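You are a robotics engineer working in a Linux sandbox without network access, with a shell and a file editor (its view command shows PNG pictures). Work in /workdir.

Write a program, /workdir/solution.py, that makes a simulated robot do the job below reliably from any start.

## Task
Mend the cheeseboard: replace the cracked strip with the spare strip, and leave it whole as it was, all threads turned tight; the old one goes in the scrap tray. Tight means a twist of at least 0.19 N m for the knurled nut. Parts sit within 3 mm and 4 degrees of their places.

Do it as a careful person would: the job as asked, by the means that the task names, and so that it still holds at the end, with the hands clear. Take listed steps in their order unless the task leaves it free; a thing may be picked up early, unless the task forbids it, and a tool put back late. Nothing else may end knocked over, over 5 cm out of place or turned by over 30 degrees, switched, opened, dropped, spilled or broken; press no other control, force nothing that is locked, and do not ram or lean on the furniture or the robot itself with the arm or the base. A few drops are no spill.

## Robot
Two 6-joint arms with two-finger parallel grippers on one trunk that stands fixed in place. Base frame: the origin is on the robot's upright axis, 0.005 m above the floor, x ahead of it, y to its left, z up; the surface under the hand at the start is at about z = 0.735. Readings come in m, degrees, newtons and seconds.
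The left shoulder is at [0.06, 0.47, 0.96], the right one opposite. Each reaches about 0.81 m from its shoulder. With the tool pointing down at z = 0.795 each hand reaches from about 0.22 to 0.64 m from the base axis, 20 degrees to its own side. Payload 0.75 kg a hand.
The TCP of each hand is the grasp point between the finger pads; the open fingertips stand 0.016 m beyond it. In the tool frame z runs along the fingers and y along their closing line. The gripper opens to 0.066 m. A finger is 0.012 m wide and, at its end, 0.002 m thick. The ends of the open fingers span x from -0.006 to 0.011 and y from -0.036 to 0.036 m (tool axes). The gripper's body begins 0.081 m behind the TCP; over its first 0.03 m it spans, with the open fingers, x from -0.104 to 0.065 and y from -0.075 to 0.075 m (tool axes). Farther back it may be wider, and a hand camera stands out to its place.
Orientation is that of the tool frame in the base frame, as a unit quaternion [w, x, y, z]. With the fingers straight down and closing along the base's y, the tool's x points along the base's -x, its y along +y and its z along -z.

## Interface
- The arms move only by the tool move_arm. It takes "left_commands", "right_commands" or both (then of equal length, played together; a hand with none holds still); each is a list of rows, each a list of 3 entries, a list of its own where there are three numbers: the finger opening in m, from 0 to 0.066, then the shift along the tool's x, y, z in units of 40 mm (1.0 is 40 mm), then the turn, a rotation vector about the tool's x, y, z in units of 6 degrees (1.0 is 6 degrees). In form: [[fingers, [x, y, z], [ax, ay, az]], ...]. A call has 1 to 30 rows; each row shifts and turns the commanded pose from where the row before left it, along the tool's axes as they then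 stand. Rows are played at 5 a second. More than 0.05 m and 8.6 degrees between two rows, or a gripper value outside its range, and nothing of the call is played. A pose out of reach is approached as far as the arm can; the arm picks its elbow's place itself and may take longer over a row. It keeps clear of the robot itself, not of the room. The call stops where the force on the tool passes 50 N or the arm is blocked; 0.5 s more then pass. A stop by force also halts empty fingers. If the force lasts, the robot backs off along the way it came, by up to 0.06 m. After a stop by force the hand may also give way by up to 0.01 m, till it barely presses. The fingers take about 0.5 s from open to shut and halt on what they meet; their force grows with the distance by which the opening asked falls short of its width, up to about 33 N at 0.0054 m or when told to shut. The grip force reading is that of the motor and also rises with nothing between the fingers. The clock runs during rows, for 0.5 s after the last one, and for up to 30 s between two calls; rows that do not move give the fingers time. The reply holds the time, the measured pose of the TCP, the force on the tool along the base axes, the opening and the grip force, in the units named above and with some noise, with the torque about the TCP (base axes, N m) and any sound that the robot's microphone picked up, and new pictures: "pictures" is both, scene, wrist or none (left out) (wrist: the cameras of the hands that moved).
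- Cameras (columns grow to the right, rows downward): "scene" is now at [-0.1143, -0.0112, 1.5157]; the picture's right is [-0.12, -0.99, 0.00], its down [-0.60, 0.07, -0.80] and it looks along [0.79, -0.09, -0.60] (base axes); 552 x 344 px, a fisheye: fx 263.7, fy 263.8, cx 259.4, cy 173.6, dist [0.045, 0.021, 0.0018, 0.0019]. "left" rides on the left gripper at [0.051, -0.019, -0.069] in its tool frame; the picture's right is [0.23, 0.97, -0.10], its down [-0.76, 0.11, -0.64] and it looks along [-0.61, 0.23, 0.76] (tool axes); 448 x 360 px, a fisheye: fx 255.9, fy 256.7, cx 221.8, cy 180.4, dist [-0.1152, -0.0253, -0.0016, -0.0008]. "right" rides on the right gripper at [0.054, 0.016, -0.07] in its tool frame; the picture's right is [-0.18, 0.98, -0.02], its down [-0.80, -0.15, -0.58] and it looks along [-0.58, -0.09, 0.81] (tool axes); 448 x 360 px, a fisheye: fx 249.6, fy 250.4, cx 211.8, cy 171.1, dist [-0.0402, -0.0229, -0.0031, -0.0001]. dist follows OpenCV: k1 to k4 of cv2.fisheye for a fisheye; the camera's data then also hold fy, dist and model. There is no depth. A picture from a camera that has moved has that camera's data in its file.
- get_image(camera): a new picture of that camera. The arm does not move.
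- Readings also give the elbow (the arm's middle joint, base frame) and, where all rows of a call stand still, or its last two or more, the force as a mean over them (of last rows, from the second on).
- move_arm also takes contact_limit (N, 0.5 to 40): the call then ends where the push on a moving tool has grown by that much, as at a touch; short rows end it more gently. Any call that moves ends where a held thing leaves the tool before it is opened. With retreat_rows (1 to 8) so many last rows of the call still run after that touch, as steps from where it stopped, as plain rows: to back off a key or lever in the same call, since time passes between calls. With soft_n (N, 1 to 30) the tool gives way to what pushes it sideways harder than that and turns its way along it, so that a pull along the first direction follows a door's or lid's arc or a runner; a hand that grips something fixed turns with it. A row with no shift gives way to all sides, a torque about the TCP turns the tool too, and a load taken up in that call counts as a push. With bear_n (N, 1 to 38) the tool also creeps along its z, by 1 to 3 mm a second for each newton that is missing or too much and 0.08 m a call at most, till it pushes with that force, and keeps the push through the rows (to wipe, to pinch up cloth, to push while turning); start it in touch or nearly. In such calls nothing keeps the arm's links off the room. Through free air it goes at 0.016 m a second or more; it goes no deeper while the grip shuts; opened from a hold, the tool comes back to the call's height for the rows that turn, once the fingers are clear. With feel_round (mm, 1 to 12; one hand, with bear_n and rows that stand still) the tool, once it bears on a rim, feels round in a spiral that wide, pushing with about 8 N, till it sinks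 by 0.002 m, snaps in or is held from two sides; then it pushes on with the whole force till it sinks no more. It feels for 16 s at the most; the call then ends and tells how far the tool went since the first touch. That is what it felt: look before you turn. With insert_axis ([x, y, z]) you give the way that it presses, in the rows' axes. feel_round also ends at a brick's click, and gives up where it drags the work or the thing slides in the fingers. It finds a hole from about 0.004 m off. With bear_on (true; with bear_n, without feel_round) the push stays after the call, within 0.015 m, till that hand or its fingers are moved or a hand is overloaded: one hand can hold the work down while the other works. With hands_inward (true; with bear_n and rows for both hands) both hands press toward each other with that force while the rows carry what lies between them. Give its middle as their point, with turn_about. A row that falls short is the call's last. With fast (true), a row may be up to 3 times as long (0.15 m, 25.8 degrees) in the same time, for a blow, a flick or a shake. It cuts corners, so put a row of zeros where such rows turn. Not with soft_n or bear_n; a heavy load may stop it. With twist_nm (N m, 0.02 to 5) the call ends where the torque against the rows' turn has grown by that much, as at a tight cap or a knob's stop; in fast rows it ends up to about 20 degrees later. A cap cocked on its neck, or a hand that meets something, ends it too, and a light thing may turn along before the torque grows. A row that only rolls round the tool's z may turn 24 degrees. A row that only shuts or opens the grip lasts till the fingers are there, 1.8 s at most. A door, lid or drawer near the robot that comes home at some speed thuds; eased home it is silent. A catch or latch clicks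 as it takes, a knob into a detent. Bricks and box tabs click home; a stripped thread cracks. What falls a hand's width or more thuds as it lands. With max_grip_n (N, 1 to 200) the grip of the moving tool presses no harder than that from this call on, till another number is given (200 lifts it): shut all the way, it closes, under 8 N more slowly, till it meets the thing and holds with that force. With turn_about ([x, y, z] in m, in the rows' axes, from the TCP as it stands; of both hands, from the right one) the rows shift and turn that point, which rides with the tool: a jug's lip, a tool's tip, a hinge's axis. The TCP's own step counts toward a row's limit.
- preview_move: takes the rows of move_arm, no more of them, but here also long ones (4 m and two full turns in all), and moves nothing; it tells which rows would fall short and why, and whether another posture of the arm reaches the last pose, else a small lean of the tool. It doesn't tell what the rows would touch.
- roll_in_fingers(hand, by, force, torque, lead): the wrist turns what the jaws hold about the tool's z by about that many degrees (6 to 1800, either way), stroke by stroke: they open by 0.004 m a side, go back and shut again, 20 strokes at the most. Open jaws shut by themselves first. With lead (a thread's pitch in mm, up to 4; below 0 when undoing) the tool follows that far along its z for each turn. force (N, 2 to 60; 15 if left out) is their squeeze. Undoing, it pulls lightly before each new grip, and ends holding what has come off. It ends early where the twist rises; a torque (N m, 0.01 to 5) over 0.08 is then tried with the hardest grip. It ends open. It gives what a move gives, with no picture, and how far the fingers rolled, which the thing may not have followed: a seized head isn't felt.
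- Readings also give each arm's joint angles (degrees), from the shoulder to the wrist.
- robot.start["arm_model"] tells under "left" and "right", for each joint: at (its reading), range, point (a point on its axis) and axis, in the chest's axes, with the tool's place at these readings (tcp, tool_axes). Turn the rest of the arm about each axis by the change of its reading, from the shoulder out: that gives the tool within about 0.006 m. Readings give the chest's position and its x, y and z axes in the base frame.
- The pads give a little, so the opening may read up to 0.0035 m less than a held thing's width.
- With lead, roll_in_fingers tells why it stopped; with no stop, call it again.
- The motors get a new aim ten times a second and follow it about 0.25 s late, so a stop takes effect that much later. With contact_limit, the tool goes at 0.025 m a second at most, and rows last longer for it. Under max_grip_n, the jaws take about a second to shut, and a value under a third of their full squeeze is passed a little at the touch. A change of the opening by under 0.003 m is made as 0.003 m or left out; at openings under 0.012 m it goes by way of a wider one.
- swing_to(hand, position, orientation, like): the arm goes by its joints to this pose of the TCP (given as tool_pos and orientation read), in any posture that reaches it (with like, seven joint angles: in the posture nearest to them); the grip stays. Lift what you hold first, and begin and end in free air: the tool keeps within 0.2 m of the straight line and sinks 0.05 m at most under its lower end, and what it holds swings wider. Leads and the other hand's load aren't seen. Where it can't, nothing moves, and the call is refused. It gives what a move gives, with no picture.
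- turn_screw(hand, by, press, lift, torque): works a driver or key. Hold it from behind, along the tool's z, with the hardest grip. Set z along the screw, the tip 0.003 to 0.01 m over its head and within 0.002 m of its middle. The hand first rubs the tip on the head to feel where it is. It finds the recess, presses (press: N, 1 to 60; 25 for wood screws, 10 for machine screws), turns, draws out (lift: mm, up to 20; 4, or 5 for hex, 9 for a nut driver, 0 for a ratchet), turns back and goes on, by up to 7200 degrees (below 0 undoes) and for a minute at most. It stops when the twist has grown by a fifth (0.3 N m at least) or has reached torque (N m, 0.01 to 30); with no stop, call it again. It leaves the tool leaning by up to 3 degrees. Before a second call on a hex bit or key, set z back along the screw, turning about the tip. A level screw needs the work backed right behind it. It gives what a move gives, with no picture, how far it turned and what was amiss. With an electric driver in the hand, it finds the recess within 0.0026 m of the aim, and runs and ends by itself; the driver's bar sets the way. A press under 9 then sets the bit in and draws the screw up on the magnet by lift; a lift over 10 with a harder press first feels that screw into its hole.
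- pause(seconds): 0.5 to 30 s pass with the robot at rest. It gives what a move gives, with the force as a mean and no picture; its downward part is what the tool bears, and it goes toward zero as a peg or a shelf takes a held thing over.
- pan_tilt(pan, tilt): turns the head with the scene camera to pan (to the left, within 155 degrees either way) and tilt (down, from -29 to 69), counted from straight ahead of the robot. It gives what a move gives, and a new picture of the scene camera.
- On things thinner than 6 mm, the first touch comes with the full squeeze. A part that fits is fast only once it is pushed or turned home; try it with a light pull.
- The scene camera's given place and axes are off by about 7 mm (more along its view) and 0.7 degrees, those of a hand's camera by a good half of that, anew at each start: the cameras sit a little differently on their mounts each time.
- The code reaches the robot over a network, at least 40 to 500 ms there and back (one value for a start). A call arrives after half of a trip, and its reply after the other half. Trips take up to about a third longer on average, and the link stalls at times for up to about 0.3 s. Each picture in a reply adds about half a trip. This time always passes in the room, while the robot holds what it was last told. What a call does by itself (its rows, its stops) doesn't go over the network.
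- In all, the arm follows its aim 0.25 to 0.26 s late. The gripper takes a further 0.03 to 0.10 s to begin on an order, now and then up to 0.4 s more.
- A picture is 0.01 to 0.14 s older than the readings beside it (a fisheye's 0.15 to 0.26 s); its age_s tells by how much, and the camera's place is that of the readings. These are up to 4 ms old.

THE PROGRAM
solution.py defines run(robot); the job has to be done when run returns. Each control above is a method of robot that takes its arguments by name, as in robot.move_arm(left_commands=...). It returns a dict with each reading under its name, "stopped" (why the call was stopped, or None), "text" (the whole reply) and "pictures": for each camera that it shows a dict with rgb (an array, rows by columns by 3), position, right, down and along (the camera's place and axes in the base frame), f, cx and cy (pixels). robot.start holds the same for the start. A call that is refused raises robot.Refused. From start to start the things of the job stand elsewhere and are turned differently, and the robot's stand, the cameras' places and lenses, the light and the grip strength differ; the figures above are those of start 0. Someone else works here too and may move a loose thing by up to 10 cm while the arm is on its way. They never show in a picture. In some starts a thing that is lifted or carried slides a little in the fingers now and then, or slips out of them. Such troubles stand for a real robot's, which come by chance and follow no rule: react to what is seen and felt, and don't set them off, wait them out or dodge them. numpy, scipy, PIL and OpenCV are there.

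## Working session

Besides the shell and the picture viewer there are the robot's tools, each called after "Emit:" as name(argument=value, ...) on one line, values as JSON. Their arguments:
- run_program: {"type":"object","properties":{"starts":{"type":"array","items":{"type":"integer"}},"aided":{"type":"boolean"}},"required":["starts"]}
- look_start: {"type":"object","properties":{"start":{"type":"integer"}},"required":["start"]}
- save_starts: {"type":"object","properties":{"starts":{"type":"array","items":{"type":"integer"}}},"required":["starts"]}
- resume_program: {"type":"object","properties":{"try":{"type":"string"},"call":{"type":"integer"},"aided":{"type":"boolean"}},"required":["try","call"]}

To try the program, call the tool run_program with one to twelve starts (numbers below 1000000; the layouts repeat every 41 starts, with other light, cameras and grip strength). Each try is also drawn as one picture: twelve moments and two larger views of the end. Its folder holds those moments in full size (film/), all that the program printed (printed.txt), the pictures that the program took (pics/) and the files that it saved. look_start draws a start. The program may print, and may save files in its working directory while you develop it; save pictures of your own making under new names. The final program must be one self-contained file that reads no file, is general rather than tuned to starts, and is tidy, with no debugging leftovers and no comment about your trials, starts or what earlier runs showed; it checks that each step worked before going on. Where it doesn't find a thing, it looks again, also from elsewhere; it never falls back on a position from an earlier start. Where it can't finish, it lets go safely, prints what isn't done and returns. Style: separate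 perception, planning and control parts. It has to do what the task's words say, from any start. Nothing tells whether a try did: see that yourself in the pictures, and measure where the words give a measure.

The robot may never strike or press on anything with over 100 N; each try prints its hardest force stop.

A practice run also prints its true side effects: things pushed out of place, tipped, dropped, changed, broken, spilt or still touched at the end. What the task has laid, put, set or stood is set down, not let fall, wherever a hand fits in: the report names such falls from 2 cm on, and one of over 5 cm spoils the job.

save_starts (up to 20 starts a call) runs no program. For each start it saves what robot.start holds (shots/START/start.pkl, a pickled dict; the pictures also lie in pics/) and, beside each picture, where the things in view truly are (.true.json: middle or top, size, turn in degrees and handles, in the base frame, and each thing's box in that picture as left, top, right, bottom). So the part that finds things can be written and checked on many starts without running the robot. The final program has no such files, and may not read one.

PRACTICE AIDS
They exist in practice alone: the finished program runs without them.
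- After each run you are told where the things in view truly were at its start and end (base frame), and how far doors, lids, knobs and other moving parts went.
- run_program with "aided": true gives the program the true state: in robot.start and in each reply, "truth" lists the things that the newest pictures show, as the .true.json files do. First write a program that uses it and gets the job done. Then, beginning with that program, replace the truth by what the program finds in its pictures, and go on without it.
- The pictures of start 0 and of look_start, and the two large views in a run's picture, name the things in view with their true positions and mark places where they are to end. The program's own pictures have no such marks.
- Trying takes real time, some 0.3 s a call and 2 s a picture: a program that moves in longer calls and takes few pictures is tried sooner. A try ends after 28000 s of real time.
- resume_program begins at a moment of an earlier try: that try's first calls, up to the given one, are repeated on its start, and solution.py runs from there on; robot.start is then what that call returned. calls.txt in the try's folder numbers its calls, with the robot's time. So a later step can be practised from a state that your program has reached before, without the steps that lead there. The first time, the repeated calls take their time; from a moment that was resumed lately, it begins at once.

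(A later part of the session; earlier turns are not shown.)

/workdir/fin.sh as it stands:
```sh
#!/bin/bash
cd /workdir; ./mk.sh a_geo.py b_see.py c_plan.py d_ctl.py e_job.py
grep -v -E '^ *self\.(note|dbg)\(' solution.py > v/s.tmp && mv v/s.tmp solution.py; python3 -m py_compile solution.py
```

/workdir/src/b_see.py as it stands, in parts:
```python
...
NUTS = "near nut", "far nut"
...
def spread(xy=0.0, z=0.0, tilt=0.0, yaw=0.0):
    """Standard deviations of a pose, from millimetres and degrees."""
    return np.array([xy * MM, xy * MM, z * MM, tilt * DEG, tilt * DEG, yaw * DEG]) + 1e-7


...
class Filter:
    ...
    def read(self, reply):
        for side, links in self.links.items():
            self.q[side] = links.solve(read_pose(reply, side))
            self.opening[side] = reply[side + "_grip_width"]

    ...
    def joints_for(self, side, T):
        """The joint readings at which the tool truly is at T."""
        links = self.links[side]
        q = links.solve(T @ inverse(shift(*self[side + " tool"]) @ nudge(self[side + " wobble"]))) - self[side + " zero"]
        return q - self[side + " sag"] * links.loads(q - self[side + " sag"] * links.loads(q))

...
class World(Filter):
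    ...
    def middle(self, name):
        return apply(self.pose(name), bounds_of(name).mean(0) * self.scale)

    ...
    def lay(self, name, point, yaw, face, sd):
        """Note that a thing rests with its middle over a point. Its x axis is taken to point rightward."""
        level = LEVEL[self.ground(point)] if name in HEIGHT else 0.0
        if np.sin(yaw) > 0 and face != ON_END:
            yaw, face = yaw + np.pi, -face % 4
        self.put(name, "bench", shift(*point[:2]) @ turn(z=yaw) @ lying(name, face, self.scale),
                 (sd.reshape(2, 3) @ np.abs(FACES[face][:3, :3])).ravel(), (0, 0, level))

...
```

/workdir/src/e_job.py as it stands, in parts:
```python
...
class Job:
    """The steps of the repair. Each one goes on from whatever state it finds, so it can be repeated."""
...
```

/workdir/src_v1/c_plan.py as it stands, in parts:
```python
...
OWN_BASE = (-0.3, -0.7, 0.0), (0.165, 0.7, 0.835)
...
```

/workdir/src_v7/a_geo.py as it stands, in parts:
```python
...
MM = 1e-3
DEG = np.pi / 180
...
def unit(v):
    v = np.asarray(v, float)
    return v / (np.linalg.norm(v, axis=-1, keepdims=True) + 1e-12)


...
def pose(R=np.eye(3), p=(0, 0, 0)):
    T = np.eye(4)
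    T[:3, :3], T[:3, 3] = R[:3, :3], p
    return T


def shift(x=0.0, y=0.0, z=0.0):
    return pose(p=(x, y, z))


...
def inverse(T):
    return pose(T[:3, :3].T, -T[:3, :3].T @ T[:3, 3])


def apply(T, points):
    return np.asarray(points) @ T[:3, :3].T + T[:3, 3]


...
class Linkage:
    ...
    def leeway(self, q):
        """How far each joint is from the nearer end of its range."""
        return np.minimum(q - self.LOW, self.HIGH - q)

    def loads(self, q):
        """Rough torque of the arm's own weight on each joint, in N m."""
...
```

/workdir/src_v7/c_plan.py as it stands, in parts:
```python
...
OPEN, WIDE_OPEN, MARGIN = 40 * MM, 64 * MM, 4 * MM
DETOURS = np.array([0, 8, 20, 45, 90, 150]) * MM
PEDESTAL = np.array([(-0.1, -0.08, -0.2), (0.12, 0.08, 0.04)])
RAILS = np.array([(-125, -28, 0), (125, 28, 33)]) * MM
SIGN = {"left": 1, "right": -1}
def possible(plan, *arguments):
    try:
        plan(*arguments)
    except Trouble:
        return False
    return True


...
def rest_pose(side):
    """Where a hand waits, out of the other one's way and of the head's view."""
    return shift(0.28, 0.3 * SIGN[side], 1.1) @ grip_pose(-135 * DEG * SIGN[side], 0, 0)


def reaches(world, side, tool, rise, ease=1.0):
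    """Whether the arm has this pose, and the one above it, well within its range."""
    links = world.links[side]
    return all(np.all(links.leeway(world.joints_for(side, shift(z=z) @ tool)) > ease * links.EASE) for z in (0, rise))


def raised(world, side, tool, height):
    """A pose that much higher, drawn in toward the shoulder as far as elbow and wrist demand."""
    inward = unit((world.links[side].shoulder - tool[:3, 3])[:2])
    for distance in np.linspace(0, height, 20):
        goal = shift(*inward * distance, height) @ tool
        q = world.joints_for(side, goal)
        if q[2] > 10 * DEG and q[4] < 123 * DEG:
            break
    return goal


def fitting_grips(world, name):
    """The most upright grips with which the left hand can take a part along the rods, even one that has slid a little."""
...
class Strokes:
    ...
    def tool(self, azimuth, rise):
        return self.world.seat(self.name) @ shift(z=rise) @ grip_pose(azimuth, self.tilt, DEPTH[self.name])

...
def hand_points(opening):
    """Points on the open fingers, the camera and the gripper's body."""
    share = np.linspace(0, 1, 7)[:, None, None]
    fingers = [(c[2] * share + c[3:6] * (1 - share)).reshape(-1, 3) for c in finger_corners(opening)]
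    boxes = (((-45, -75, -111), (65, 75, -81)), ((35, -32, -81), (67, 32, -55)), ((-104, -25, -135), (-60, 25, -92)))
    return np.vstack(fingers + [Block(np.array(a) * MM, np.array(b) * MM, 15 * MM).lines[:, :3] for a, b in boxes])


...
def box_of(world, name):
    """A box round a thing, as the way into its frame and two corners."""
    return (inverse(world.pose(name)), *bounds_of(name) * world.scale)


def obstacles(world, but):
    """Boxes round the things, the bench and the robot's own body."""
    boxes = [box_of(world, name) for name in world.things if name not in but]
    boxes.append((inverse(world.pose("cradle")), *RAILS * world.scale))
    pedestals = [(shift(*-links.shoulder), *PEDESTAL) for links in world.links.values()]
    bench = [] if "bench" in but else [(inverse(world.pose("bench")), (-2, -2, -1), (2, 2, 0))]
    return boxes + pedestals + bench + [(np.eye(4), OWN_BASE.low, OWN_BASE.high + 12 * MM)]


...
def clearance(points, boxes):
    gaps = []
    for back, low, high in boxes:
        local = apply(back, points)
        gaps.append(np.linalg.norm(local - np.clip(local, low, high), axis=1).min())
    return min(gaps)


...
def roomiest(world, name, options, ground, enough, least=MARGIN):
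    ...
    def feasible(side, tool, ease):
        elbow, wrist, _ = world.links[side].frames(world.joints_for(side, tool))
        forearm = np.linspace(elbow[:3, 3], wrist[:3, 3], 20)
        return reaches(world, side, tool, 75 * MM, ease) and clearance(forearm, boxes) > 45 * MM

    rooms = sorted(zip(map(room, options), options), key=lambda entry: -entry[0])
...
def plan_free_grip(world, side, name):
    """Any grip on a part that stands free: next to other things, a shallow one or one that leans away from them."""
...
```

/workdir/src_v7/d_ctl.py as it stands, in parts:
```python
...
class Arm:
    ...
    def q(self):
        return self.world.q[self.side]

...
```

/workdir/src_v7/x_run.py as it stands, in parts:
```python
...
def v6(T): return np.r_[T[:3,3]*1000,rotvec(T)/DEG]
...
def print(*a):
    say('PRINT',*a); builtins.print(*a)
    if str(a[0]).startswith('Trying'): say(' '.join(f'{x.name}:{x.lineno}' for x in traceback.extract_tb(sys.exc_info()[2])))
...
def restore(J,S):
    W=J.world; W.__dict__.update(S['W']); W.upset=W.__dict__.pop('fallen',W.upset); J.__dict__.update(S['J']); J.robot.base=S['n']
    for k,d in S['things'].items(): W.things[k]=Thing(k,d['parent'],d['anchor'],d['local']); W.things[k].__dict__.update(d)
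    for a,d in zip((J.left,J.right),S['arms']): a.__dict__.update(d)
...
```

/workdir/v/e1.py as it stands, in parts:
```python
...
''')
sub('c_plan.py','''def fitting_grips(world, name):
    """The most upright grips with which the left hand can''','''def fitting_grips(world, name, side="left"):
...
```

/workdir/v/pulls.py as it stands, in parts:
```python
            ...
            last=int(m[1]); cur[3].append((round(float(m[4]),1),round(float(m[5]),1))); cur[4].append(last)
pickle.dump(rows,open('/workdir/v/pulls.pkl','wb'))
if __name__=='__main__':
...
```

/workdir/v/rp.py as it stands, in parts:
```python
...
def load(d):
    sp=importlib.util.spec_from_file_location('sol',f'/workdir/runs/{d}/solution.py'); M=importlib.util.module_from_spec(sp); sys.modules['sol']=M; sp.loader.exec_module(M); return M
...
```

```bash
cd /workdir; sed -n '/^class World/,$p' src/b_see.py | sed -n '1,330p'
```

```text
class World(Filter):
    """The bench with the things of the job, and the search for those whose place isn't known."""

    LOOSE = "tray", "cradle", "spare", "mat"
    TILE = 0.16
    SLIDE = np.array([0.3 * MM, 0.05 * MM, 1 * MM, 0.15 * DEG, 1 * DEG, 0.2 * DEG])
    PLAY, LEAN = spread(0.8, 0.2, 0.02, 0.35), np.array([0, 0, 0, 0.5 * DEG, 0, 0])
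    SURE, FAIR, LEAST, POOR = 0.48, 0.4, 0.34, 0.22

    def __init__(self, start):
        super().__init__(start)
        for name in self.LOOSE:
            self.put(name, "bench", turn(z=-np.pi / 2), spread())
        self.put("board", "cradle", np.eye(4), spread(0.3, 0.2, 0.05, 0.1))
        for name in ("cracked", "maple", "handle", "near nut", "far nut"):
            self.put(name, "board", np.eye(4), spread(0.2, 0.5 if name in NUTS else 0.2, 0, 0.1), SEAT[name])
        self.lost, self.upset, self.trusted, self.mistaken = set(self.LOOSE), set(), set(), []

    def seat(self, name):
        return self.pose("board") @ shift(*np.array(SEAT[name]) * self.scale)

    def off_seat(self, name):
        return (inverse(self.seat(name)) @ self.pose(name))[:3, 3]

    def middle(self, name):
        return apply(self.pose(name), bounds_of(name).mean(0) * self.scale)

    def distance(self, name, point):
        """The level distance from a thing's middle to a point."""
        return np.linalg.norm((self.middle(name) - point)[:2])

    def face(self, name):
        return int(np.argmax(np.array(FACES)[:, 2, :3] @ self.pose(name)[2, :3]))

    def place(self, name):
        face = self.face(name)
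        return self.middle(name), heading(self.pose(name) @ FACES[face].T), face

    def is_over(self, name, points):
        return name == "bench" or np.all(
            np.abs(apply(inverse(self.pose(name)), points)[..., :2]) < bounds_of(name)[1, :2] * self.scale, axis=-1)

    def ground(self, point):
        """What lies under a point."""
        return next(name for name in LEVEL if self.is_over(name, point))

    def is_fitted(self, name):
        return self.things[name].parent == "board"

    def loose_parts(self):
        return [name for name in HEIGHT if self.things[name].parent == "bench"]

    def overlap(self, name):
        """How far a part has to rise from its seat to leave the rods."""
        return (ROD_TOP - SEAT[name][2] + HEIGHT[name]) * self.scale

    def lay(self, name, point, yaw, face, sd):
        """Note that a thing rests with its middle over a point. Its x axis is taken to point rightward."""
        level = LEVEL[self.ground(point)] if name in HEIGHT else 0.0
        if np.sin(yaw) > 0 and face != ON_END:
            yaw, face = yaw + np.pi, -face % 4
        self.put(name, "bench", shift(*point[:2]) @ turn(z=yaw) @ lying(name, face, self.scale),
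                 (sd.reshape(2, 3) @ np.abs(FACES[face][:3, :3])).ravel(), (0, 0, level))

    def put_on_rods(self, name, rise=0.0):
        sd = spread(0.1, 0.5) if name in NUTS else spread(0.6, 0.3, 0.05, 0.4)
        self.put(name, "board", shift(z=np.clip(rise, 0, THREAD * self.scale)), sd, SEAT[name])

    def lose(self, name, last=None):
        """Note that all that is known of a thing is roughly where it was."""
        self.lay(name, *(last or self).place(name), spread(15, 0, 0, 4))
        self.lost.add(name)

    def miss(self, name):
        """Note that a thing is not where it was left. A part may then also have toppled."""
        self.lose(name)
        self.upset |= HEIGHT.keys() & {name}

    def is_on_rods(self, name, margin):
        """Whether a part is in line with the rods and at most that far above their ends."""
        x, y, z = self.off_seat(name)
        return np.hypot(x, y) < 8 * MM and z < self.overlap(name) + margin

    def drop(self, name):
        """Note that a part has left the fingers. One that the rods still guide falls back into its seat."""
        if self.is_on_rods(name, -2 * MM):
            self.put_on_rods(name, self.off_seat(name)[2] * (name in NUTS))
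        else:
            self.miss(name)

    def is_buried(self, name):
        """Whether a part's place runs through another thing."""
        low, high = bounds_of(name)
        core = apply(self.sized(name), Block(low + 5 * MM, high - 5 * MM).lines[:, :3])
        others = [] if self.is_fitted(name) else set(self.known) - {name, "mat", "tray"}
        inside = {other: apply(np.linalg.inv(self.sized(other)), core) for other in others}
        return any(solid.hides(points + 0.1 * MM, points).any()
                   for other, points in inside.items() for solid in self.things[other].solids)

    def is_bare(self, picture, name):
        """Whether a picture shows the colour of the mat where a part should be."""
        low, high = bounds_of(name)
        back = inverse(self.pose(picture.camera + " lens"))
        part = picture.project(apply(back @ self.sized(name), Block(low + 5 * MM, high - 5 * MM).lines[:, :3]))
        mat = picture.project(apply(back @ self.sized("mat"), np.mgrid[-13:14, -13:14, 1:2].reshape(3, -1).T * 10 * MM))
        part, mat = (sample(picture.smooth + 3, uv)[picture.shows(uv)] for uv in (part, mat))
        if self.ground(self.middle(name)) != "mat" or len(mat) < 100 or not len(part):
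            return False
        warmth = mat[:, 0] / mat[:, 1]
        usual = np.median(mat[warmth <= np.median(warmth)], axis=0)
        return np.mean((unit(part) @ unit(usual) > np.cos(3 * DEG)) & (part[:, 1] < 1.3 * usual[1])) > 0.35

    def is_false(self, picture, name):
        """Whether a part cannot be where its edges seem to be."""
        return name in HEIGHT and (self.is_buried(name) or self.is_bare(picture, name))

    def template(self, name, eye):
        """The edges of a thing and its riders that show from a point in its frame."""
        frames = {rider: inverse(self.pose(name)) @ self.sized(rider) for rider in self.group(name)}
        solids = [(T, np.linalg.inv(T), solid) for rider, T in frames.items() for solid in self.things[rider].solids]
        edges = [(T, solid.edges(apply(back, eye))) for T, back, solid in solids]
        rows = np.vstack([np.hstack([apply(T, e[:, :3]), e[:, 3:] @ T[:3, :3].T]) for T, e in edges])
        rows = rows[::1 + len(rows) // 330]
        for _, back, solid in solids:
            rows = rows[~solid.hides(apply(back, eye), apply(back, rows[:, :3]))]
        return rows

    def colour_map(self, picture, name):
        """How well each pixel suits a thing's colour, and which pixels no other part covers."""
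        back = inverse(self.pose(picture.camera + " lens"))
        free = ~picture.covered_by((np.linalg.inv(back @ self.sized(other)), solid) for other in self.known
                                   if other in (*HEIGHT, "board") for solid in self.things[other].solids)
        bench = picture.project(apply(back @ self.pose("bench"), np.mgrid[0.25:0.6:0.02, -0.3:0.6:0.02, :1].reshape(3, -1).T))
        suits = picture.likeness(name, bench[picture.shows(bench)])
        return np.where(free * picture.usable, suits, 0.5).astype(np.float32), free

    def candidates(self, picture, name, face, tiles):
        """Places at which a thing's edges and colour suit the picture, the best first, with the colour's share."""
        back, blur = inverse(self.pose(picture.camera + " lens")), 1.5 if picture.camera == "scene" else 2.5
        colours, free = self.colour_map(picture, name)
        field = cv2.GaussianBlur(picture.edge_field() * free[..., None], (0, 0), blur) * blur
        span, found = 45 if name in ("cradle", "mat") else 90, []
        for tile in tiles:
            middle = np.array([*tile, self["bench"][0] + (MAT_TOP / 2 if name in HEIGHT else 0)])
            step = 1.3 * blur * np.linalg.norm(apply(back, middle)) / picture.focal[0]
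            grid = np.arange(-self.TILE / 2, self.TILE / 2, max(step, 3 * MM))
            shifts = np.array(list(itertools.product(grid, grid, [0])))
            moves = (shifts @ back[:3, :3].T)[:, None]
            for yaw in (np.arange(-span, span, 3) - 89) * DEG:
                T = back @ shift(*middle) @ turn(z=yaw) @ lying(name, face, self.scale)
                rows = self.template(name, inverse(T)[:3, 3])
                points = apply(T, rows[:, :3])
                inner = 0.85 * points[::1 + len(points) // 24] + 0.15 * points.mean(0)
                colour = sample(colours, picture.project(inner + moves)).mean(1)
                some = np.flatnonzero(colour > (0.55 if name in ("mat", "tray") else 0.3))
                if len(some):
                    along = unit(picture.project(points + 1e-4 * rows[:, 3:] @ T[:3, :3].T) - picture.project(points))
                    edges = sample(field, picture.project(points + moves[some])).reshape(len(some), -1)
                    weight = colour[some] ** (2 if name == "mat" else 0.5)
                    score = edges @ balanced(along[:, ::-1] * (-1, 1)).ravel() * weight
                    best = score.argmax()
                    found.append((score[best], weight[best], middle + shifts[some[best]], yaw, face))
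        found.sort(key=lambda entry: -entry[0])
        return [entry[1:] for entry in found[:5] if entry[0] > 0.75 * found[0][0]]

    def guesses(self, picture, name, tiles):
        """Copies of the estimate with a lost thing in one likely place each, and how much each is favoured."""
        upset = name in self.upset
        if upset and self.is_on_rods(name, 0):
            trial = self.fork()
            trial.put_on_rods(name)
            yield trial, 1.0
        places = [place for face in range(1 + upset) for place in self.candidates(picture, name, face, tiles)]
        most = max((place[0] for place in places), default=1.0)
        if picture.camera != "scene":
            places.append((0.9 * most, *self.place(name)))
        sd = spread(10, 3, 2 if upset else 1, 2) if name in HEIGHT else spread(20, 0, 0, 3)
        for weight, point, yaw, face in places:
            trial = self.fork()
            trial.lay(name, point, yaw, face, sd)
            yield trial, weight / most * (1 - 0.05 * bool(face) - 0.5 * upset * self.distance(name, point))

    def find_nut(self, picture, name, needed):
        """A nut can roll far, and from afar it shows by the colour of its brass rather than by its edges."""
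        trial, last = self.fork(), self.middle(name)
        trial.observe(picture)
        lens, moves = trial.pose(picture.camera + " lens"), np.mgrid[-80:81, -80:81, :1].reshape(3, -1).T * 4 * MM
        points = moves + (*last[:2], trial["bench"][0] + 11 * MM)
        points[:, 2] += np.select([trial.is_over(ground, points) for ground in LEVEL], [*LEVEL.values()]) * self.scale
        scores = picture.gleam(apply(inverse(lens), points), NUT_RADIUS) * (1 - 1.5 * np.linalg.norm(moves, axis=1))
        for other in trial.known:
            back, beyond = np.linalg.inv(trial.sized(other)), (points - lens[:3, 3]) * (other in trial.loose_parts())
            for solid in trial.things[other].solids:
                scores[solid.hides(apply(back, lens[:3, 3]), apply(back, points + beyond))] = 0
        scores[apply(inverse(trial.pose("cradle")), points)[:, 1] > LEAFLET[1]] = 0
        for point in self.mistaken + [trial.middle(other) for other in trial.known if other in NUTS]:
            scores[np.linalg.norm(points - point, axis=1) < 16 * MM] = 0
        trial.lay(name, points[scores.argmax()], 0, 0, spread(4, 2, 1, 1))
        if trial.is_on_rods(name, 0):
            trial.put_on_rods(name, THREAD)
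        return (scores.max(), trial) if scores.max() > needed - self.LEAST else (0.0, None)

    def find(self, picture, name, tiles, needed):
        """Search some tiles of the bench for a lost thing; give the best score and the estimate that has it."""
        if name in NUTS:
            return self.find_nut(picture, name, needed)
        best = 0.0, None
        for trial, favour in self.guesses(picture, name, tiles):
            trial.observe(picture, trial.group(name), wide=picture.camera != "scene")
            in_view = picture.shows(trial.drawn(picture, {name: Block(*bounds_of(name)).lines})[1]).mean()
            support = trial.support(picture, name) * min(1, 2 * in_view)
            if support > needed and support * favour > best[0] and not trial.is_false(picture, name):
                best = support * favour, trial
        return best

    def spot(self, picture, needed):
        """Search a picture of the whole bench for the lost things; tell which ones now have a rough place.

        Nuts and the mat hardly show from so far away. The mat is taken to be somewhere under the spare strip.
        """
        trial = self.fork()
        trial.admit(picture)
        trial.observe(picture)
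        tiles = list(itertools.product(np.arange(0.27, 0.65, self.TILE), np.arange(-0.42, 0.6, self.TILE)))
        for name in [name for name in self.things if name in self.lost - {"mat", *NUTS}]:
            trial = trial.find(picture, name, tiles, needed)[1] or trial
        if "mat" in self.lost and "spare" in self.lost - trial.lost:
            trial.lay("mat", *trial.place("spare")[:2], 0, spread())
        spotted = self.lost - trial.lost
        for name in [name for name in self.things if name in spotted]:
            self.lose(name, trial)
        return spotted

    def doubt_neighbours(self, picture, name):
        """A part that has moved may have pushed others. Give all the parts near it that are not in their places."""
        trial = self.fork()
        trial.observe(picture)
        near = [other for other in self.loose_parts() if self.distance(other, self.middle(name)) < 0.22]
        for other in near:
            if other not in self.lost and trial.support(picture, other) < self.FAIR:
                self.miss(other)
        return [other for other in near if other in self.lost]

    def search(self, picture, name, needed):
        """Search a hand's picture for a lost thing round its last place."""
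        self.admit(picture)
        last = {other: self.middle(other) for other in (self.doubt_neighbours(picture, name) if name in self.upset else [name])}
        tiles = np.array(list(itertools.product((-0.5, 0.5), repeat=2))) * self.TILE
        while finds := [self.find(picture, other, last[other][:2] + tiles, needed) for other in last if other in self.lost]:
            _, trial = max(finds, key=lambda found: found[0])
            if trial is None:
                break
            self.adopt(trial)
        self.trusted |= {other for other in last.keys() - self.lost if self.distance(other, last[other]) < 5 * MM}

    def needs_close_look(self, name):
        """Whether a part has been found again, but from too far away to tell which way up it is."""
        return name in self.upset - self.lost and (name in NUTS or name == "handle" and self.face(name) % 2)

    def try_face(self, name, sights, face, yaw, lean=0.0):
        """Fit a part in one way of resting to some readings with close pictures; give a rank, the support and the fit.

        A nut that is upside down also has the edges of an upright one, so that face is given a lead.
        A leaning one is freer to suit any edges, so it has to do better.
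        """
        trial, supports = self.fork(), []
        sd = spread(5, 3, 12, 1) if lean else spread(4, 1, 1, 15 if name in NUTS else 2)
        trial.lay(name, self.middle(name), yaw, face, sd)
        trial.mean[trial.index[name][3]] = lean
        for reply, picture in sights:
            trial.read(reply)
            trial.admit(picture)
            trial.observe(picture, [other for other in trial.known if other != name])
            trial.observe(picture, [name])
            supports.append(trial.support(picture, name))
        self.dbg(face, yaw, supports, trial, name)
        support = np.nan_to_num(supports, nan=self.POOR).mean() - 0.08 * bool(lean)
        return support + 0.1 * (face == 2), support, trial

    def tell_face(self, name, sights):
        """Find how a part rests from close pictures; tell whether they show it at all."""
        nut, yaw = name in NUTS, self.place(name)[1]
        ways = [(0, 0), (2, 0), *((1, k * 30 * DEG) for k in range(12))] if nut else [(1, yaw), (3, yaw)]
        results = [self.try_face(name, sights, *way) for way in ways]
        if nut and max(result[1] for result in results) < self.SURE:
            leaning = itertools.product((0, 2), np.arange(0, 180, 45) * DEG, (-35 * DEG, 35 * DEG))
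            results += [self.try_face(name, sights, *way) for way in leaning]
        _, support, trial = max(results, key=lambda result: result[0])
        if support < self.LEAST or trial.is_buried(name):
            return False
        self.adopt(trial)
        self.upset.discard(name)
        self.trusted.add(name)
        return True

    def drift(self):
        """Allow for the small shifts that any loose thing may have made since the last picture."""
        self.loosen("scale", [0.0005])
        self.loosen("bench", [0.1 * MM])
        for name, thing in self.things.items():
            if thing.parent == "bench":
                self.loosen(name, spread(0.3, 0, 0, 0.07))
            elif thing.parent in self.links:
                self.loosen(name, self.SLIDE)

    def jog_board(self):
        """Allow for the board's play in the cradle."""
        self.fade("board", 0.87, self.PLAY)

    def likeliest(self, picture, held):
        """The estimate after a picture, with a larger slide of the held part if that explains it better."""
        plain = self.fork()
        if held and self.is_on_rods(held, 0):
            plain.loosen("board", self.LEAN)
        slid = plain.fork()
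        plain.observe(picture)
        if held is None:
            return plain
        slid.loosen(held, 5 * self.SLIDE)
        slid.observe(picture, [held])
        slid.observe(picture)
        return slid if slid.support(picture, held) > plain.support(picture, held) + 0.05 else plain

    def rise_under_pull(self, picture, name):
        """How far a held nut is above its seat, in a picture in which the board may hang from it."""
        trial = self.fork()
        trial.loosen("board", spread(0.7, 4, 1.3, 0.3))
        trial.admit(picture)
        trial.observe(picture)
        return trial.off_seat(name)[2]
```

```bash
cd /workdir; cat > v/stuck.py <<'E'
import sys; sys.path.insert(0,'src')
from x_run import *
import c_plan
d='052_start76'; log=pickle.load(open(f'runs/{d}/log.pkl','rb')); ch=pickle.load(open(f'runs/{d}/checks.pkl','rb'))
class R:
    class Refused(Exception): pass
    start=log[0][2]; base=0
J=Job(R()); restore(J,pickle.loads(ch[max(ch)])[1]); W=J.world
W.lay('far nut',np.array([.191,.511,.755]),60*DEG,1,spread(1,1,1,1))
names=list(W.things)+['rails','pedL','pedR','bench','base']
for n in (340,343,347,348,349,350,351,len(log)-1):
    W.read(log[n][2]); T=W.pose('left'); P=apply(T,hand_points(OPEN))
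    print(n,log[n][0],(T[:3,3]/MM).round(),(W.q['left']/DEG).round(),{k:round(clearance(P,[b])/MM) for k,b in zip(names,obstacles(W,())) if clearance(P,[b])<.05}, (W.links['left'].leeway(W.q['left'])/DEG).round())
print(W.links['left'].LOW/DEG,W.links['left'].HIGH/DEG,W.links['left'].EASE/DEG)
start=W.pose('left'); goal=rest_pose('left')
level = max(start[2, 3], goal[2, 3]); side='left'; world=W
ups, overs = ([raised(world, side, T, z - T[2, 3]) for z in np.unique([T[2, 3], *(level + DETOURS)])] for T in (start, goal))
print('goal q',(W.joints_for(side,goal)/DEG).round(),'start q',(W.joints_for(side,start)/DEG).round())
for up in ups:
    print((up[:3,3]/MM).round(),(W.joints_for(side,up)/DEG).round(),possible(plan_line,W,side,start,[up]),possible(plan_line,W,side,up,[goal]))
E
python3 v/stuck.py; sed -n '/^class Links/,/^class /p' src/a_geo.py | head -90
```

```text
340 move_arm [ 282.  551. 1032.] [ 33.  -4. 102. -15.  96. -49.] {} [142.  85.  63. 160.  30. 126.]
343 move_arm [247. 477. 870.] [ -10.   12.  123.   13.   72. -163.] {'pedL': 18} [165.  69.  42. 162.  54.  11.]
347 move_arm [207. 505. 840.] [ -6.  23. 125.  17.  75.  11.] {'pedL': 0, 'base': 3} [168.  58.  40. 158.  51. 163.]
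348 move_arm [207. 505. 839.] [ -6.  23. 125.  17.  75.  11.] {'pedL': 0, 'base': 3} [168.  58.  40. 158.  51. 163.]
349 swing_to [206. 505. 839.] [ -6.  23. 125.  17.  74.  11.] {'pedL': 0, 'base': 3} [168.  58.  40. 158.  51. 163.]
350 move_arm [206. 505. 839.] [ -6.  23. 125.  17.  74.  11.] {'pedL': 0, 'base': 3} [168.  58.  40. 158.  51. 163.]
351 move_arm [206. 505. 839.] [ -6.  23. 125.  17.  74.  11.] {'pedL': 0, 'base': 3} [168.  58.  40. 158.  51. 163.]
373 swing_to [206. 505. 839.] [ -6.  23. 125.  17.  74.  11.] {'pedL': 0, 'base': 3} [168.  58.  40. 158.  51. 163.]
[-174.5  -90.     3.5 -174.5    7.  -174.5] [174.5  81.  165.  174.5 125.5 174.5] [ 7.   6.  13.5  7.   7.   5.5]
goal q [-38.  -3.  83.   2. 100. -81.] start q [ -6.  23. 125.  17.  74.  11.]
[206. 505. 839.] [ -6.  23. 125.  17.  74.  11.] True True
[ -63.  441. 1115.] [-89. -42. 117. -43. 119. -80.] False False
[ -71.  439. 1123.] [-94. -41. 115. -44. 116. -84.] False False
[ -67.  440. 1135.] [-92. -40. 113. -44. 119. -84.] False False
[ -74.  439. 1160.] [-96. -38. 107. -46. 119. -90.] False False
[ -75.  438. 1205.] [-97. -35.  97. -49. 123. -97.] False False
[-100.  433. 1265.] [-111.  -27.   80.  -50.  119. -113.] False False
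```

```bash
cd /workdir; python3 - <<'E'
import sys; sys.path.insert(0,'/workdir/v'); from ed import sub
sub('c_plan.py','''    inward = unit((world.links[side].shoulder - tool[:3, 3])[:2])
    for distance in np.linspace(0, height, 20):
        goal = shift(*inward * distance, height) @ tool
''','''    inward = (world.links[side].shoulder - tool[:3, 3])[:2]
    room = max(0.0, np.linalg.norm(inward) - NEAREST)
    for distance in np.minimum(np.linspace(0, height, 20), room):
        goal = shift(*unit(inward) * distance, height) @ tool
''')
sub('c_plan.py','''PEDESTAL = np.array([(-0.1, -0.08, -0.2), (0.12, 0.08, 0.04)])
''','''PEDESTAL, NEAREST = np.array([(-0.1, -0.08, -0.2), (0.12, 0.08, 0.04)]), 0.14
''')
sub('c_plan.py','''def obstacles(world, but):
    """Boxes round the things, the bench and the robot's own body."""
    boxes = [box_of(world, name) for name in world.things if name not in but]
    boxes.append((inverse(world.pose("cradle")), *RAILS * world.scale))
    pedestals = [(shift(*-links.shoulder), *PEDESTAL) for links in world.links.values()]
    bench = [] if "bench" in but else [(inverse(world.pose("bench")), (-2, -2, -1), (2, 2, 0))]
    return boxes + pedestals + bench + [(np.eye(4), OWN_BASE.low, OWN_BASE.high + 12 * MM)]
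''','''def own_body(world):
    pedestals = [(shift(*-links.shoulder), *PEDESTAL) for links in world.links.values()]
    return pedestals + [(np.eye(4), OWN_BASE.low, OWN_BASE.high + 12 * MM)]


def obstacles(world, but):
    """Boxes round the things, the bench and the robot's own body."""
    boxes = [box_of(world, name) for name in world.things if name not in but]
    boxes.append((inverse(world.pose("cradle")), *RAILS * world.scale))
    bench = [] if "bench" in but else [(inverse(world.pose("bench")), (-2, -2, -1), (2, 2, 0))]
    return boxes + bench + own_body(world)
''')
sub('c_plan.py','''        forearm = np.linspace(elbow[:3, 3], wrist[:3, 3], 20)
        return reaches(world, side, tool, 75 * MM, ease) and clearance(forearm, boxes) > 45 * MM
''','''        forearm, above = np.linspace(elbow[:3, 3], wrist[:3, 3], 20), apply(shift(z=75 * MM) @ tool, hand_points(OPEN))
        return (reaches(world, side, tool, 75 * MM, ease) and clearance(forearm, boxes) > 45 * MM
                and clearance(above, own_body(world)) > 2 * MARGIN)
''')
E
cat > v/stuck.py <<'E'
import sys; sys.path.insert(0,'src')
from x_run import *
d='052_start76'; log=pickle.load(open(f'runs/{d}/log.pkl','rb')); ch=pickle.load(open(f'runs/{d}/checks.pkl','rb'))
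class R:
    class Refused(Exception): pass
    start=log[0][2]; base=0
J=Job(R()); restore(J,pickle.loads(ch[max(ch)])[1]); W=J.world
print('base',OWN_BASE.low,OWN_BASE.high,'mat',v6(W.pose('mat')),'nuts',W.middle('near nut'),W.middle('far nut'))
for p in ((.197,.508),(.21,.51),(.225,.51),(.24,.51),(.2,.58),(.22,.45)):
  for face in (0,1):
    W.lay('far nut',np.array([*p,.755]),60*DEG,face,spread(1,1,1,1)); W.read(log[340][2])
    try:
        g=plan_free_grip(W,'left','far nut'); goal=shift(z=75*MM)@W.pose('far nut')@g
        a=possible(plan_way,W,'left',goal,None)
        W.q['left']=W.joints_for('left',goal)
        print(p,face,'way',a,'back',possible(plan_way,W,'left',rest_pose('left'),None),'tilt',round(np.arccos(-goal[2,2])/DEG),(W.pose('left')-goal)[:3,3].round(3), 'fit',possible(plan_grip,W,'left','far nut',fitting_grips(W,'far nut')))
    except Trouble as t: print(p,face,t)
E
python3 v/stuck.py
```

```text
base [-0.3  -0.7   0.74] [0.17 0.7  0.83] mat [302.37 422.05 730.4    0.     0.   -88.05] nuts [0.32 0.54 0.75] [0.28 0.54 0.75]
(0.197, 0.508) 0 way True back True tilt 44 [-0. -0. -0.] fit False
(0.197, 0.508) 1 the far nut is hemmed in or out of reach
(0.21, 0.51) 0 way True back True tilt 32 [-0. -0. -0.] fit False
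(0.21, 0.51) 1 way True back True tilt 44 [-0.  0. -0.] fit False
(0.225, 0.51) 0 way True back True tilt 44 [-0. -0. -0.] fit False
(0.225, 0.51) 1 way True back True tilt 32 [-0.  0. -0.] fit False
(0.24, 0.51) 0 way True back True tilt 20 [-0. -0. -0.] fit False
(0.24, 0.51) 1 way True back True tilt 44 [-0. -0. -0.] fit False
(0.2, 0.58) 0 way True back True tilt 44 [-0. -0. -0.] fit False
(0.2, 0.58) 1 way True back True tilt 44 [-0. -0. -0.] fit False
(0.22, 0.45) 0 way True back True tilt 32 [-0.  0. -0.] fit False
(0.22, 0.45) 1 way True back True tilt 32 [-0.  0. -0.] fit False
```

```bash
cd /workdir; cat mockall.sh; time bash mockall.sh 2>&1 | tail -8
```

```text
export OMP_NUM_THREADS=1; python3 mock.py $(seq 0 19) > v/m1.txt 2>&1 & python3 mock.py $(seq 20 39) > v/m2.txt 2>&1; wait; cat v/m1.txt v/m2.txt > v/m.txt; grep -c ' ok ' v/m.txt; grep -v ' ok ' v/m.txt
39
35 FAIL set_aside ['maple'] there is no room for the maple park:466 plan_parking:270 rr:53 roomiest:243 366 160 10s 4 4 4 4 t12 [-56. -99.] ne(0.33,0.54)22 fa(0.28,0.54)18 DIRECT ha(0.32,0.39)11
real	6m4.347s
user	11m36.320s
sys	0m0.303s
```

```bash
cd /workdir; sed -n 1,80p mock.py | cut -c1-200
```

```text
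"""kinematic dry run: reach and planning on all layouts"""
import sys; sys.path.insert(0,'src')
import x_run
from x_run import *
from truth import things
class Fake:
    class Refused(Exception): pass
    def __init__(s,k):
        s.start=pickle.load(open(f'shots/{k}/start.pkl','rb')); T=things(k)
        names={t['name']:t for t in T if 'centre' in t}
        if 'repair parts board' not in names:
            sp=names['spare strip']; y=sp['yaw']*DEG; sc=sp['size'][0]/.22
            T.append(dict(name='repair parts board',centre=[sp['centre'][0]+.09*sc*np.sin(y),sp['centre'][1]-.09*sc*np.cos(y),0],yaw=sp['yaw']))
        if 'board cradle' not in names:
            r=names['rod strip']; T.append(dict(name='board cradle',centre=r['centre'],yaw=r['yaw'],foot_top_z=[r['foot_top_z'][0]-.014]))
        s.start['truth']=T; s.T={a:read_pose(s.start,a) for a in('left','right')}; s.r=dict(s.start); s.r['text']=''
    def swing_to(s,**k): return s.r
    def move_arm(s,**k):
        for a in s.T:
            for f,d,w in k.get(a+'_commands',[]):
                s.T[a]=s.T[a]@pose(rot(np.array(w)*6*DEG),np.array(d)*.04); s.r['clock']+=.2
                s.r[a+'_grip_width']=max(f,WID[0])
            x,y,z,w=Rotation.from_matrix(s.T[a][:3,:3]).as_quat(); s.r[a+'_orientation']=[w,x,y,z]; s.r[a+'_tool_pos']=s.T[a][:3,:3+1][:,3].copy()
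        s.r['clock']+=.8
        return s.r
def truth_find(J):
    W=J.world; tr={t['name']:t for t in J.robot.start['truth'] if 'centre' in t}
    W.assume('scale',[tr['handle strip']['size'][0]/.22],[.01]); W.assume('bench',[tr['board cradle']['foot_top_z'][0]],[.003])
    for n in W.LOOSE: t=tr[TN[n]]; W.lay(n,np.array(t['centre']),t['yaw']*DEG,0,spread())
    J.unplaced=set()
import os; TOPPLE=os.environ.get('TOPPLE'); WID=[.0225]; _so=Hand.shut_on
def so(s,n):
    WID[0]=size_of(n)[np.abs(inverse(s.world.pose(n))@s.pose)[:3,1].argmax()]*s.world.scale-.001; _so(s,n)
Hand.shut_on=so
Arm.lead=lambda s,q,w:np.zeros(6)
Hand.look=lambda s,*a,**k:None
def off(s,name):
    p=s.pose; s.move(shift(z=.014)@p); t=sys._getframe(1).f_code.co_name=='unscrew'
    if not t: s.move(p)
    return t
Fitter.comes_off=off
def sd(s,st):
    s.grip_nut(st,st.last); s.sweep(st,st.first,twist_nm=1); s.draw_tight(st); s.world.put_on_rods(st.name); s.grip(OPEN); s.lift(.025); return 1.
Fitter.screw_down=sd
Hand.lower=lambda s,gap:s.move(shift(z=-gap)@s.pose)
import c_plan,e_job
e_job.print=lambda *a:None
Fitter.head_picture=lambda s:None
BoardWatch.__init__=lambda s,*a:None
BoardWatch.lift=lambda s,p:0.
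_r=c_plan.roomiest
def rr(world,name,options,ground,enough,*a):
    rest,grips=_r(world,name,options,ground,enough,*a)
    c=clearance(apply(rest,np.vstack([part_points(world,name)]+[apply(g,hand_points(OPEN)) for _,g in grips])),obstacles(world,(name,ground,'bench')))
    e=f'{name[:2]}({rest[0,3]:.2f},{rest[1,3]:.2f}){c*1000:.0f}'
    if (len(options)>100 or c<.01) and e not in INFO: INFO.append(e)
    return rest,grips
c_plan.roomiest=rr
_pw=e_job.plan_way
def pw(W,side,goal,held):
    w=_pw(W,side,goal,held)
    if held=='far nut': INFO.append('BY' if sum(abs(apply(inverse(W.pose('board')),T[:3,3])[1]+.08)<4e-3 for T in w)>1 else 'DIRECT')
    return w
e_job.plan_way=pw; INFO=[]
if __name__=='__main__':
  for k in map(int,sys.argv[1:]):
    INFO=[]; R=Rec(Fake(k)); J=Job(R); t=time.time(); truth_find(J); f=truth_find; a=''
    try:
        J.use(J.left).rest()
        for n in J.world.LOOSE: J.seek(J.right if n=='tray' else J.left,n); INFO.append(str(len(list(plan_views(J.world,'right' if n=='tray' else 'left',J.world.middle(n))))))
        g=fitting_grips(J.world,'spare')[0]; INFO.append('t%.0f %s'%(np.arccos(-g[2,2])/DEG,(apply(inverse(g),np.array([-ROD_X,0,ROD_TOP-.124])*J.world.scale)[::2]/MM).round()))
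        for i,(f,*a) in enumerate(J.steps()):
            if TOPPLE and 'fit' in f.__name__ and a[0] in TOPPLE.split(','):
                rs=np.random.default_rng(k+i); W=J.world; n=a[0]; nut='nut' in n
                W.lay(n,W.middle(n),rs.uniform(0,6.3) if nut else W.place(n)[1]+rs.normal()*.1,int(rs.choice([1,2,3] if nut else [1,3])),spread()); INFO.append(f'<{W.face(n)}>')
            f(*a)
        J.withdraw(); res='ok'
    except Trouble as e: res=f'FAIL {f.__name__} {a} {e} '+' '.join(f'{x.name}:{x.lineno}' for x in traceback.extract_tb(e.__traceback__)[2:])
    print(k,res,round(R._r.r['clock']),R.n,f'{time.time()-t:.0f}s',*INFO); sys.stdout.flush()
```

```bash
cd /workdir; python3 - <<'E'
import sys; sys.path.insert(0,'/workdir/v'); from ed import sub
sub('c_plan.py','clearance(above, own_body(world)) > 2 * MARGIN)','clearance(above, own_body(world)) > MARGIN)')
E
export OMP_NUM_THREADS=1; ls shots | tr '\n' ' '; python3 mock.py 35 & python3 v/stuck.py; wait
```

```text
0 1 10 11 12 13 14 15 16 17 18 19 2 20 21 22 23 24 25 26 27 28 29 3 30 31 32 33 34 35 36 37 38 39 4 5 6 7 8 9 35 ok 765 366 25s 4 4 4 4 t12 [-56. -99.] ne(0.33,0.54)22 fa(0.28,0.54)18 DIRECT ha(0.32,0.39)11 ma(0.26,0.39)5 cr(0.26,-0.13)9 DIRECT
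base [-0.3  -0.7   0.74] [0.17 0.7  0.83] mat [302.37 422.05 730.4    0.     0.   -88.05] nuts [0.32 0.54 0.75] [0.28 0.54 0.75]
(0.197, 0.508) 0 way True back True tilt 44 [-0. -0. -0.] fit False
(0.197, 0.508) 1 way True back True tilt 44 [-0.  0. -0.] fit False
(0.21, 0.51) 0 way True back True tilt 32 [-0. -0. -0.] fit False
(0.21, 0.51) 1 way True back True tilt 44 [-0.  0. -0.] fit False
(0.225, 0.51) 0 way True back True tilt 44 [-0. -0. -0.] fit False
(0.225, 0.51) 1 way True back True tilt 32 [-0.  0. -0.] fit False
(0.24, 0.51) 0 way True back True tilt 20 [-0. -0. -0.] fit False
(0.24, 0.51) 1 way True back True tilt 44 [-0. -0. -0.] fit False
(0.2, 0.58) 0 way True back True tilt 44 [-0. -0. -0.] fit False
(0.2, 0.58) 1 way True back True tilt 44 [-0. -0. -0.] fit False
(0.22, 0.45) 0 way True back True tilt 32 [-0.  0. -0.] fit False
(0.22, 0.45) 1 way True back True tilt 32 [-0.  0. -0.] fit False
```

```bash
cd /workdir; python3 - <<'E'
import sys; sys.path.insert(0,'/workdir/v'); from ed import sub
sub('c_plan.py','clearance(above, own_body(world)) > MARGIN)','clearance(above, own_body(world)) > (6 if name in NUTS else 1) * MM)')
E
cat > v/stuck.py <<'E'
import sys; sys.path.insert(0,'src')
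from x_run import *
d='052_start76'; log=pickle.load(open(f'runs/{d}/log.pkl','rb')); ch=pickle.load(open(f'runs/{d}/checks.pkl','rb'))
class R:
    class Refused(Exception): pass
    start=log[0][2]; base=0
J=Job(R()); restore(J,pickle.loads(ch[max(ch)])[1]); W=J.world
rs=np.random.default_rng(int(sys.argv[1])); ok=0
for k in range(16):
    p=rs.uniform(.185,.25),rs.uniform(.3,.62); face=k%2
    W.lay('far nut',np.array([*p,.755]),rs.uniform(0,6.3),face,spread(1,1,1,1)); W.read(log[340][2])
    try:
        g=plan_free_grip(W,'left','far nut'); goal=shift(z=75*MM)@W.pose('far nut')@g
        a=possible(plan_way,W,'left',goal,None)
        W.q['left']=W.joints_for('left',goal); b=possible(plan_way,W,'left',rest_pose('left'),None)
        if a and b: ok+=1
        else: print(np.round(p,3),face,'way',a,'back',b,'tilt',round(np.arccos(-goal[2,2])/DEG))
    except Trouble as t: print(np.round(p,3),face,t)
print('ok',ok)
E
export OMP_NUM_THREADS=1; python3 v/stuck.py 1 & python3 v/stuck.py 2; wait
```

```text
[0.19 0.54] 1 the far nut is hemmed in or out of reach
[0.21 0.34] 1 the far nut is hemmed in or out of reach
[0.19 0.47] 0 the far nut is hemmed in or out of reach
[0.19 0.51] 1 the far nut is hemmed in or out of reach
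ok 12
ok 16
```

```bash
cd /workdir; bash mockall.sh 2>&1 | tail -8; ./fin.sh; cp solution.py v/final_d.py; rm -rf src_v8; cp -r src src_v8; diff v/final_c.py v/final_d.py; python3 -m pyflakes solution.py 2>&1 | head; awk 'length>130' solution.py | wc -l
```

```text
40
1096a1097,1100
>     def nuts_coincide(self):
>         """Whether one nut has been taken for the other."""
>         return set(NUTS) <= set(self.known) and np.linalg.norm(np.subtract(*map(self.middle, NUTS))) < 11 * MM
> 
1098a1103,1104
>         if name in NUTS and self.nuts_coincide():
>             return False
1159c1165
< PEDESTAL = np.array([(-0.1, -0.08, -0.2), (0.12, 0.08, 0.04)])
---
> PEDESTAL, NEAREST = np.array([(-0.1, -0.08, -0.2), (0.12, 0.08, 0.04)]), 0.14
1204,1206c1210,1213
<     inward = unit((world.links[side].shoulder - tool[:3, 3])[:2])
<     for distance in np.linspace(0, height, 20):
<         goal = shift(*inward * distance, height) @ tool
---
>     inward = (world.links[side].shoulder - tool[:3, 3])[:2]
>     room = max(0.0, np.linalg.norm(inward) - NEAREST)
>     for distance in np.minimum(np.linspace(0, height, 20), room):
>         goal = shift(*unit(inward) * distance, height) @ tool
1272a1280,1284
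> def own_body(world):
>     pedestals = [(shift(*-links.shoulder), *PEDESTAL) for links in world.links.values()]
>     return pedestals + [(np.eye(4), OWN_BASE.low, OWN_BASE.high + 12 * MM)]
> 
> 
1277d1288
<     pedestals = [(shift(*-links.shoulder), *PEDESTAL) for links in world.links.values()]
1279c1290
<     return boxes + pedestals + bench + [(np.eye(4), OWN_BASE.low, OWN_BASE.high + 12 * MM)]
---
>     return boxes + bench + own_body(world)
1376,1377c1387,1389
<         forearm = np.linspace(elbow[:3, 3], wrist[:3, 3], 20)
<         return reaches(world, side, tool, 75 * MM, ease) and clearance(forearm, boxes) > 45 * MM
---
>         forearm, above = np.linspace(elbow[:3, 3], wrist[:3, 3], 20), apply(shift(z=75 * MM) @ tool, hand_points(OPEN))
>         return (reaches(world, side, tool, 75 * MM, ease) and clearance(forearm, boxes) > 45 * MM
>                 and clearance(above, own_body(world)) > (6 if name in NUTS else 1) * MM)
1936c1948,1951
<         """Set the held nut on its rod and turn it until the thread has caught."""
---
>         """Set the held nut on its rod and turn it until the thread has caught.
> 
>         A nut that seems to come off again is turned back and pulled once more, with the camera on another side.
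>         """
1943,1945d1957
<         def swing(azimuths, rise, learn):
<             self.expect(self.move(*(over(azimuth, rise) @ self.hold for azimuth in azimuths), learn=learn), "turn")
< 
1951,1957c1963,1969
<             self.slide(*[(0, 0, -z) for z in np.linspace(0, self.rise_of(name) - pressed, 6)[1:]])
<             swing(azimuths[-2::-1], pressed, 0)
<             self.look()
<             if not self.comes_off(name):
<                 self.leave_on_rod()
<                 return
<             swing(azimuths, free + 12 * MM, 0.7)
---
>             for stroke in (azimuths[-2::-1], azimuths[1:]):
>                 self.slide(*[(0, 0, -z) for z in np.linspace(0, self.rise_of(name) - pressed, 6)[1:]])
>                 self.expect(self.move(*(over(azimuth, pressed) @ self.hold for azimuth in stroke), learn=0), "turn")
>                 self.look()
>                 if not self.comes_off(name):
>                     self.leave_on_rod()
>                     return
python3.13: No module named pyflakes
0
```

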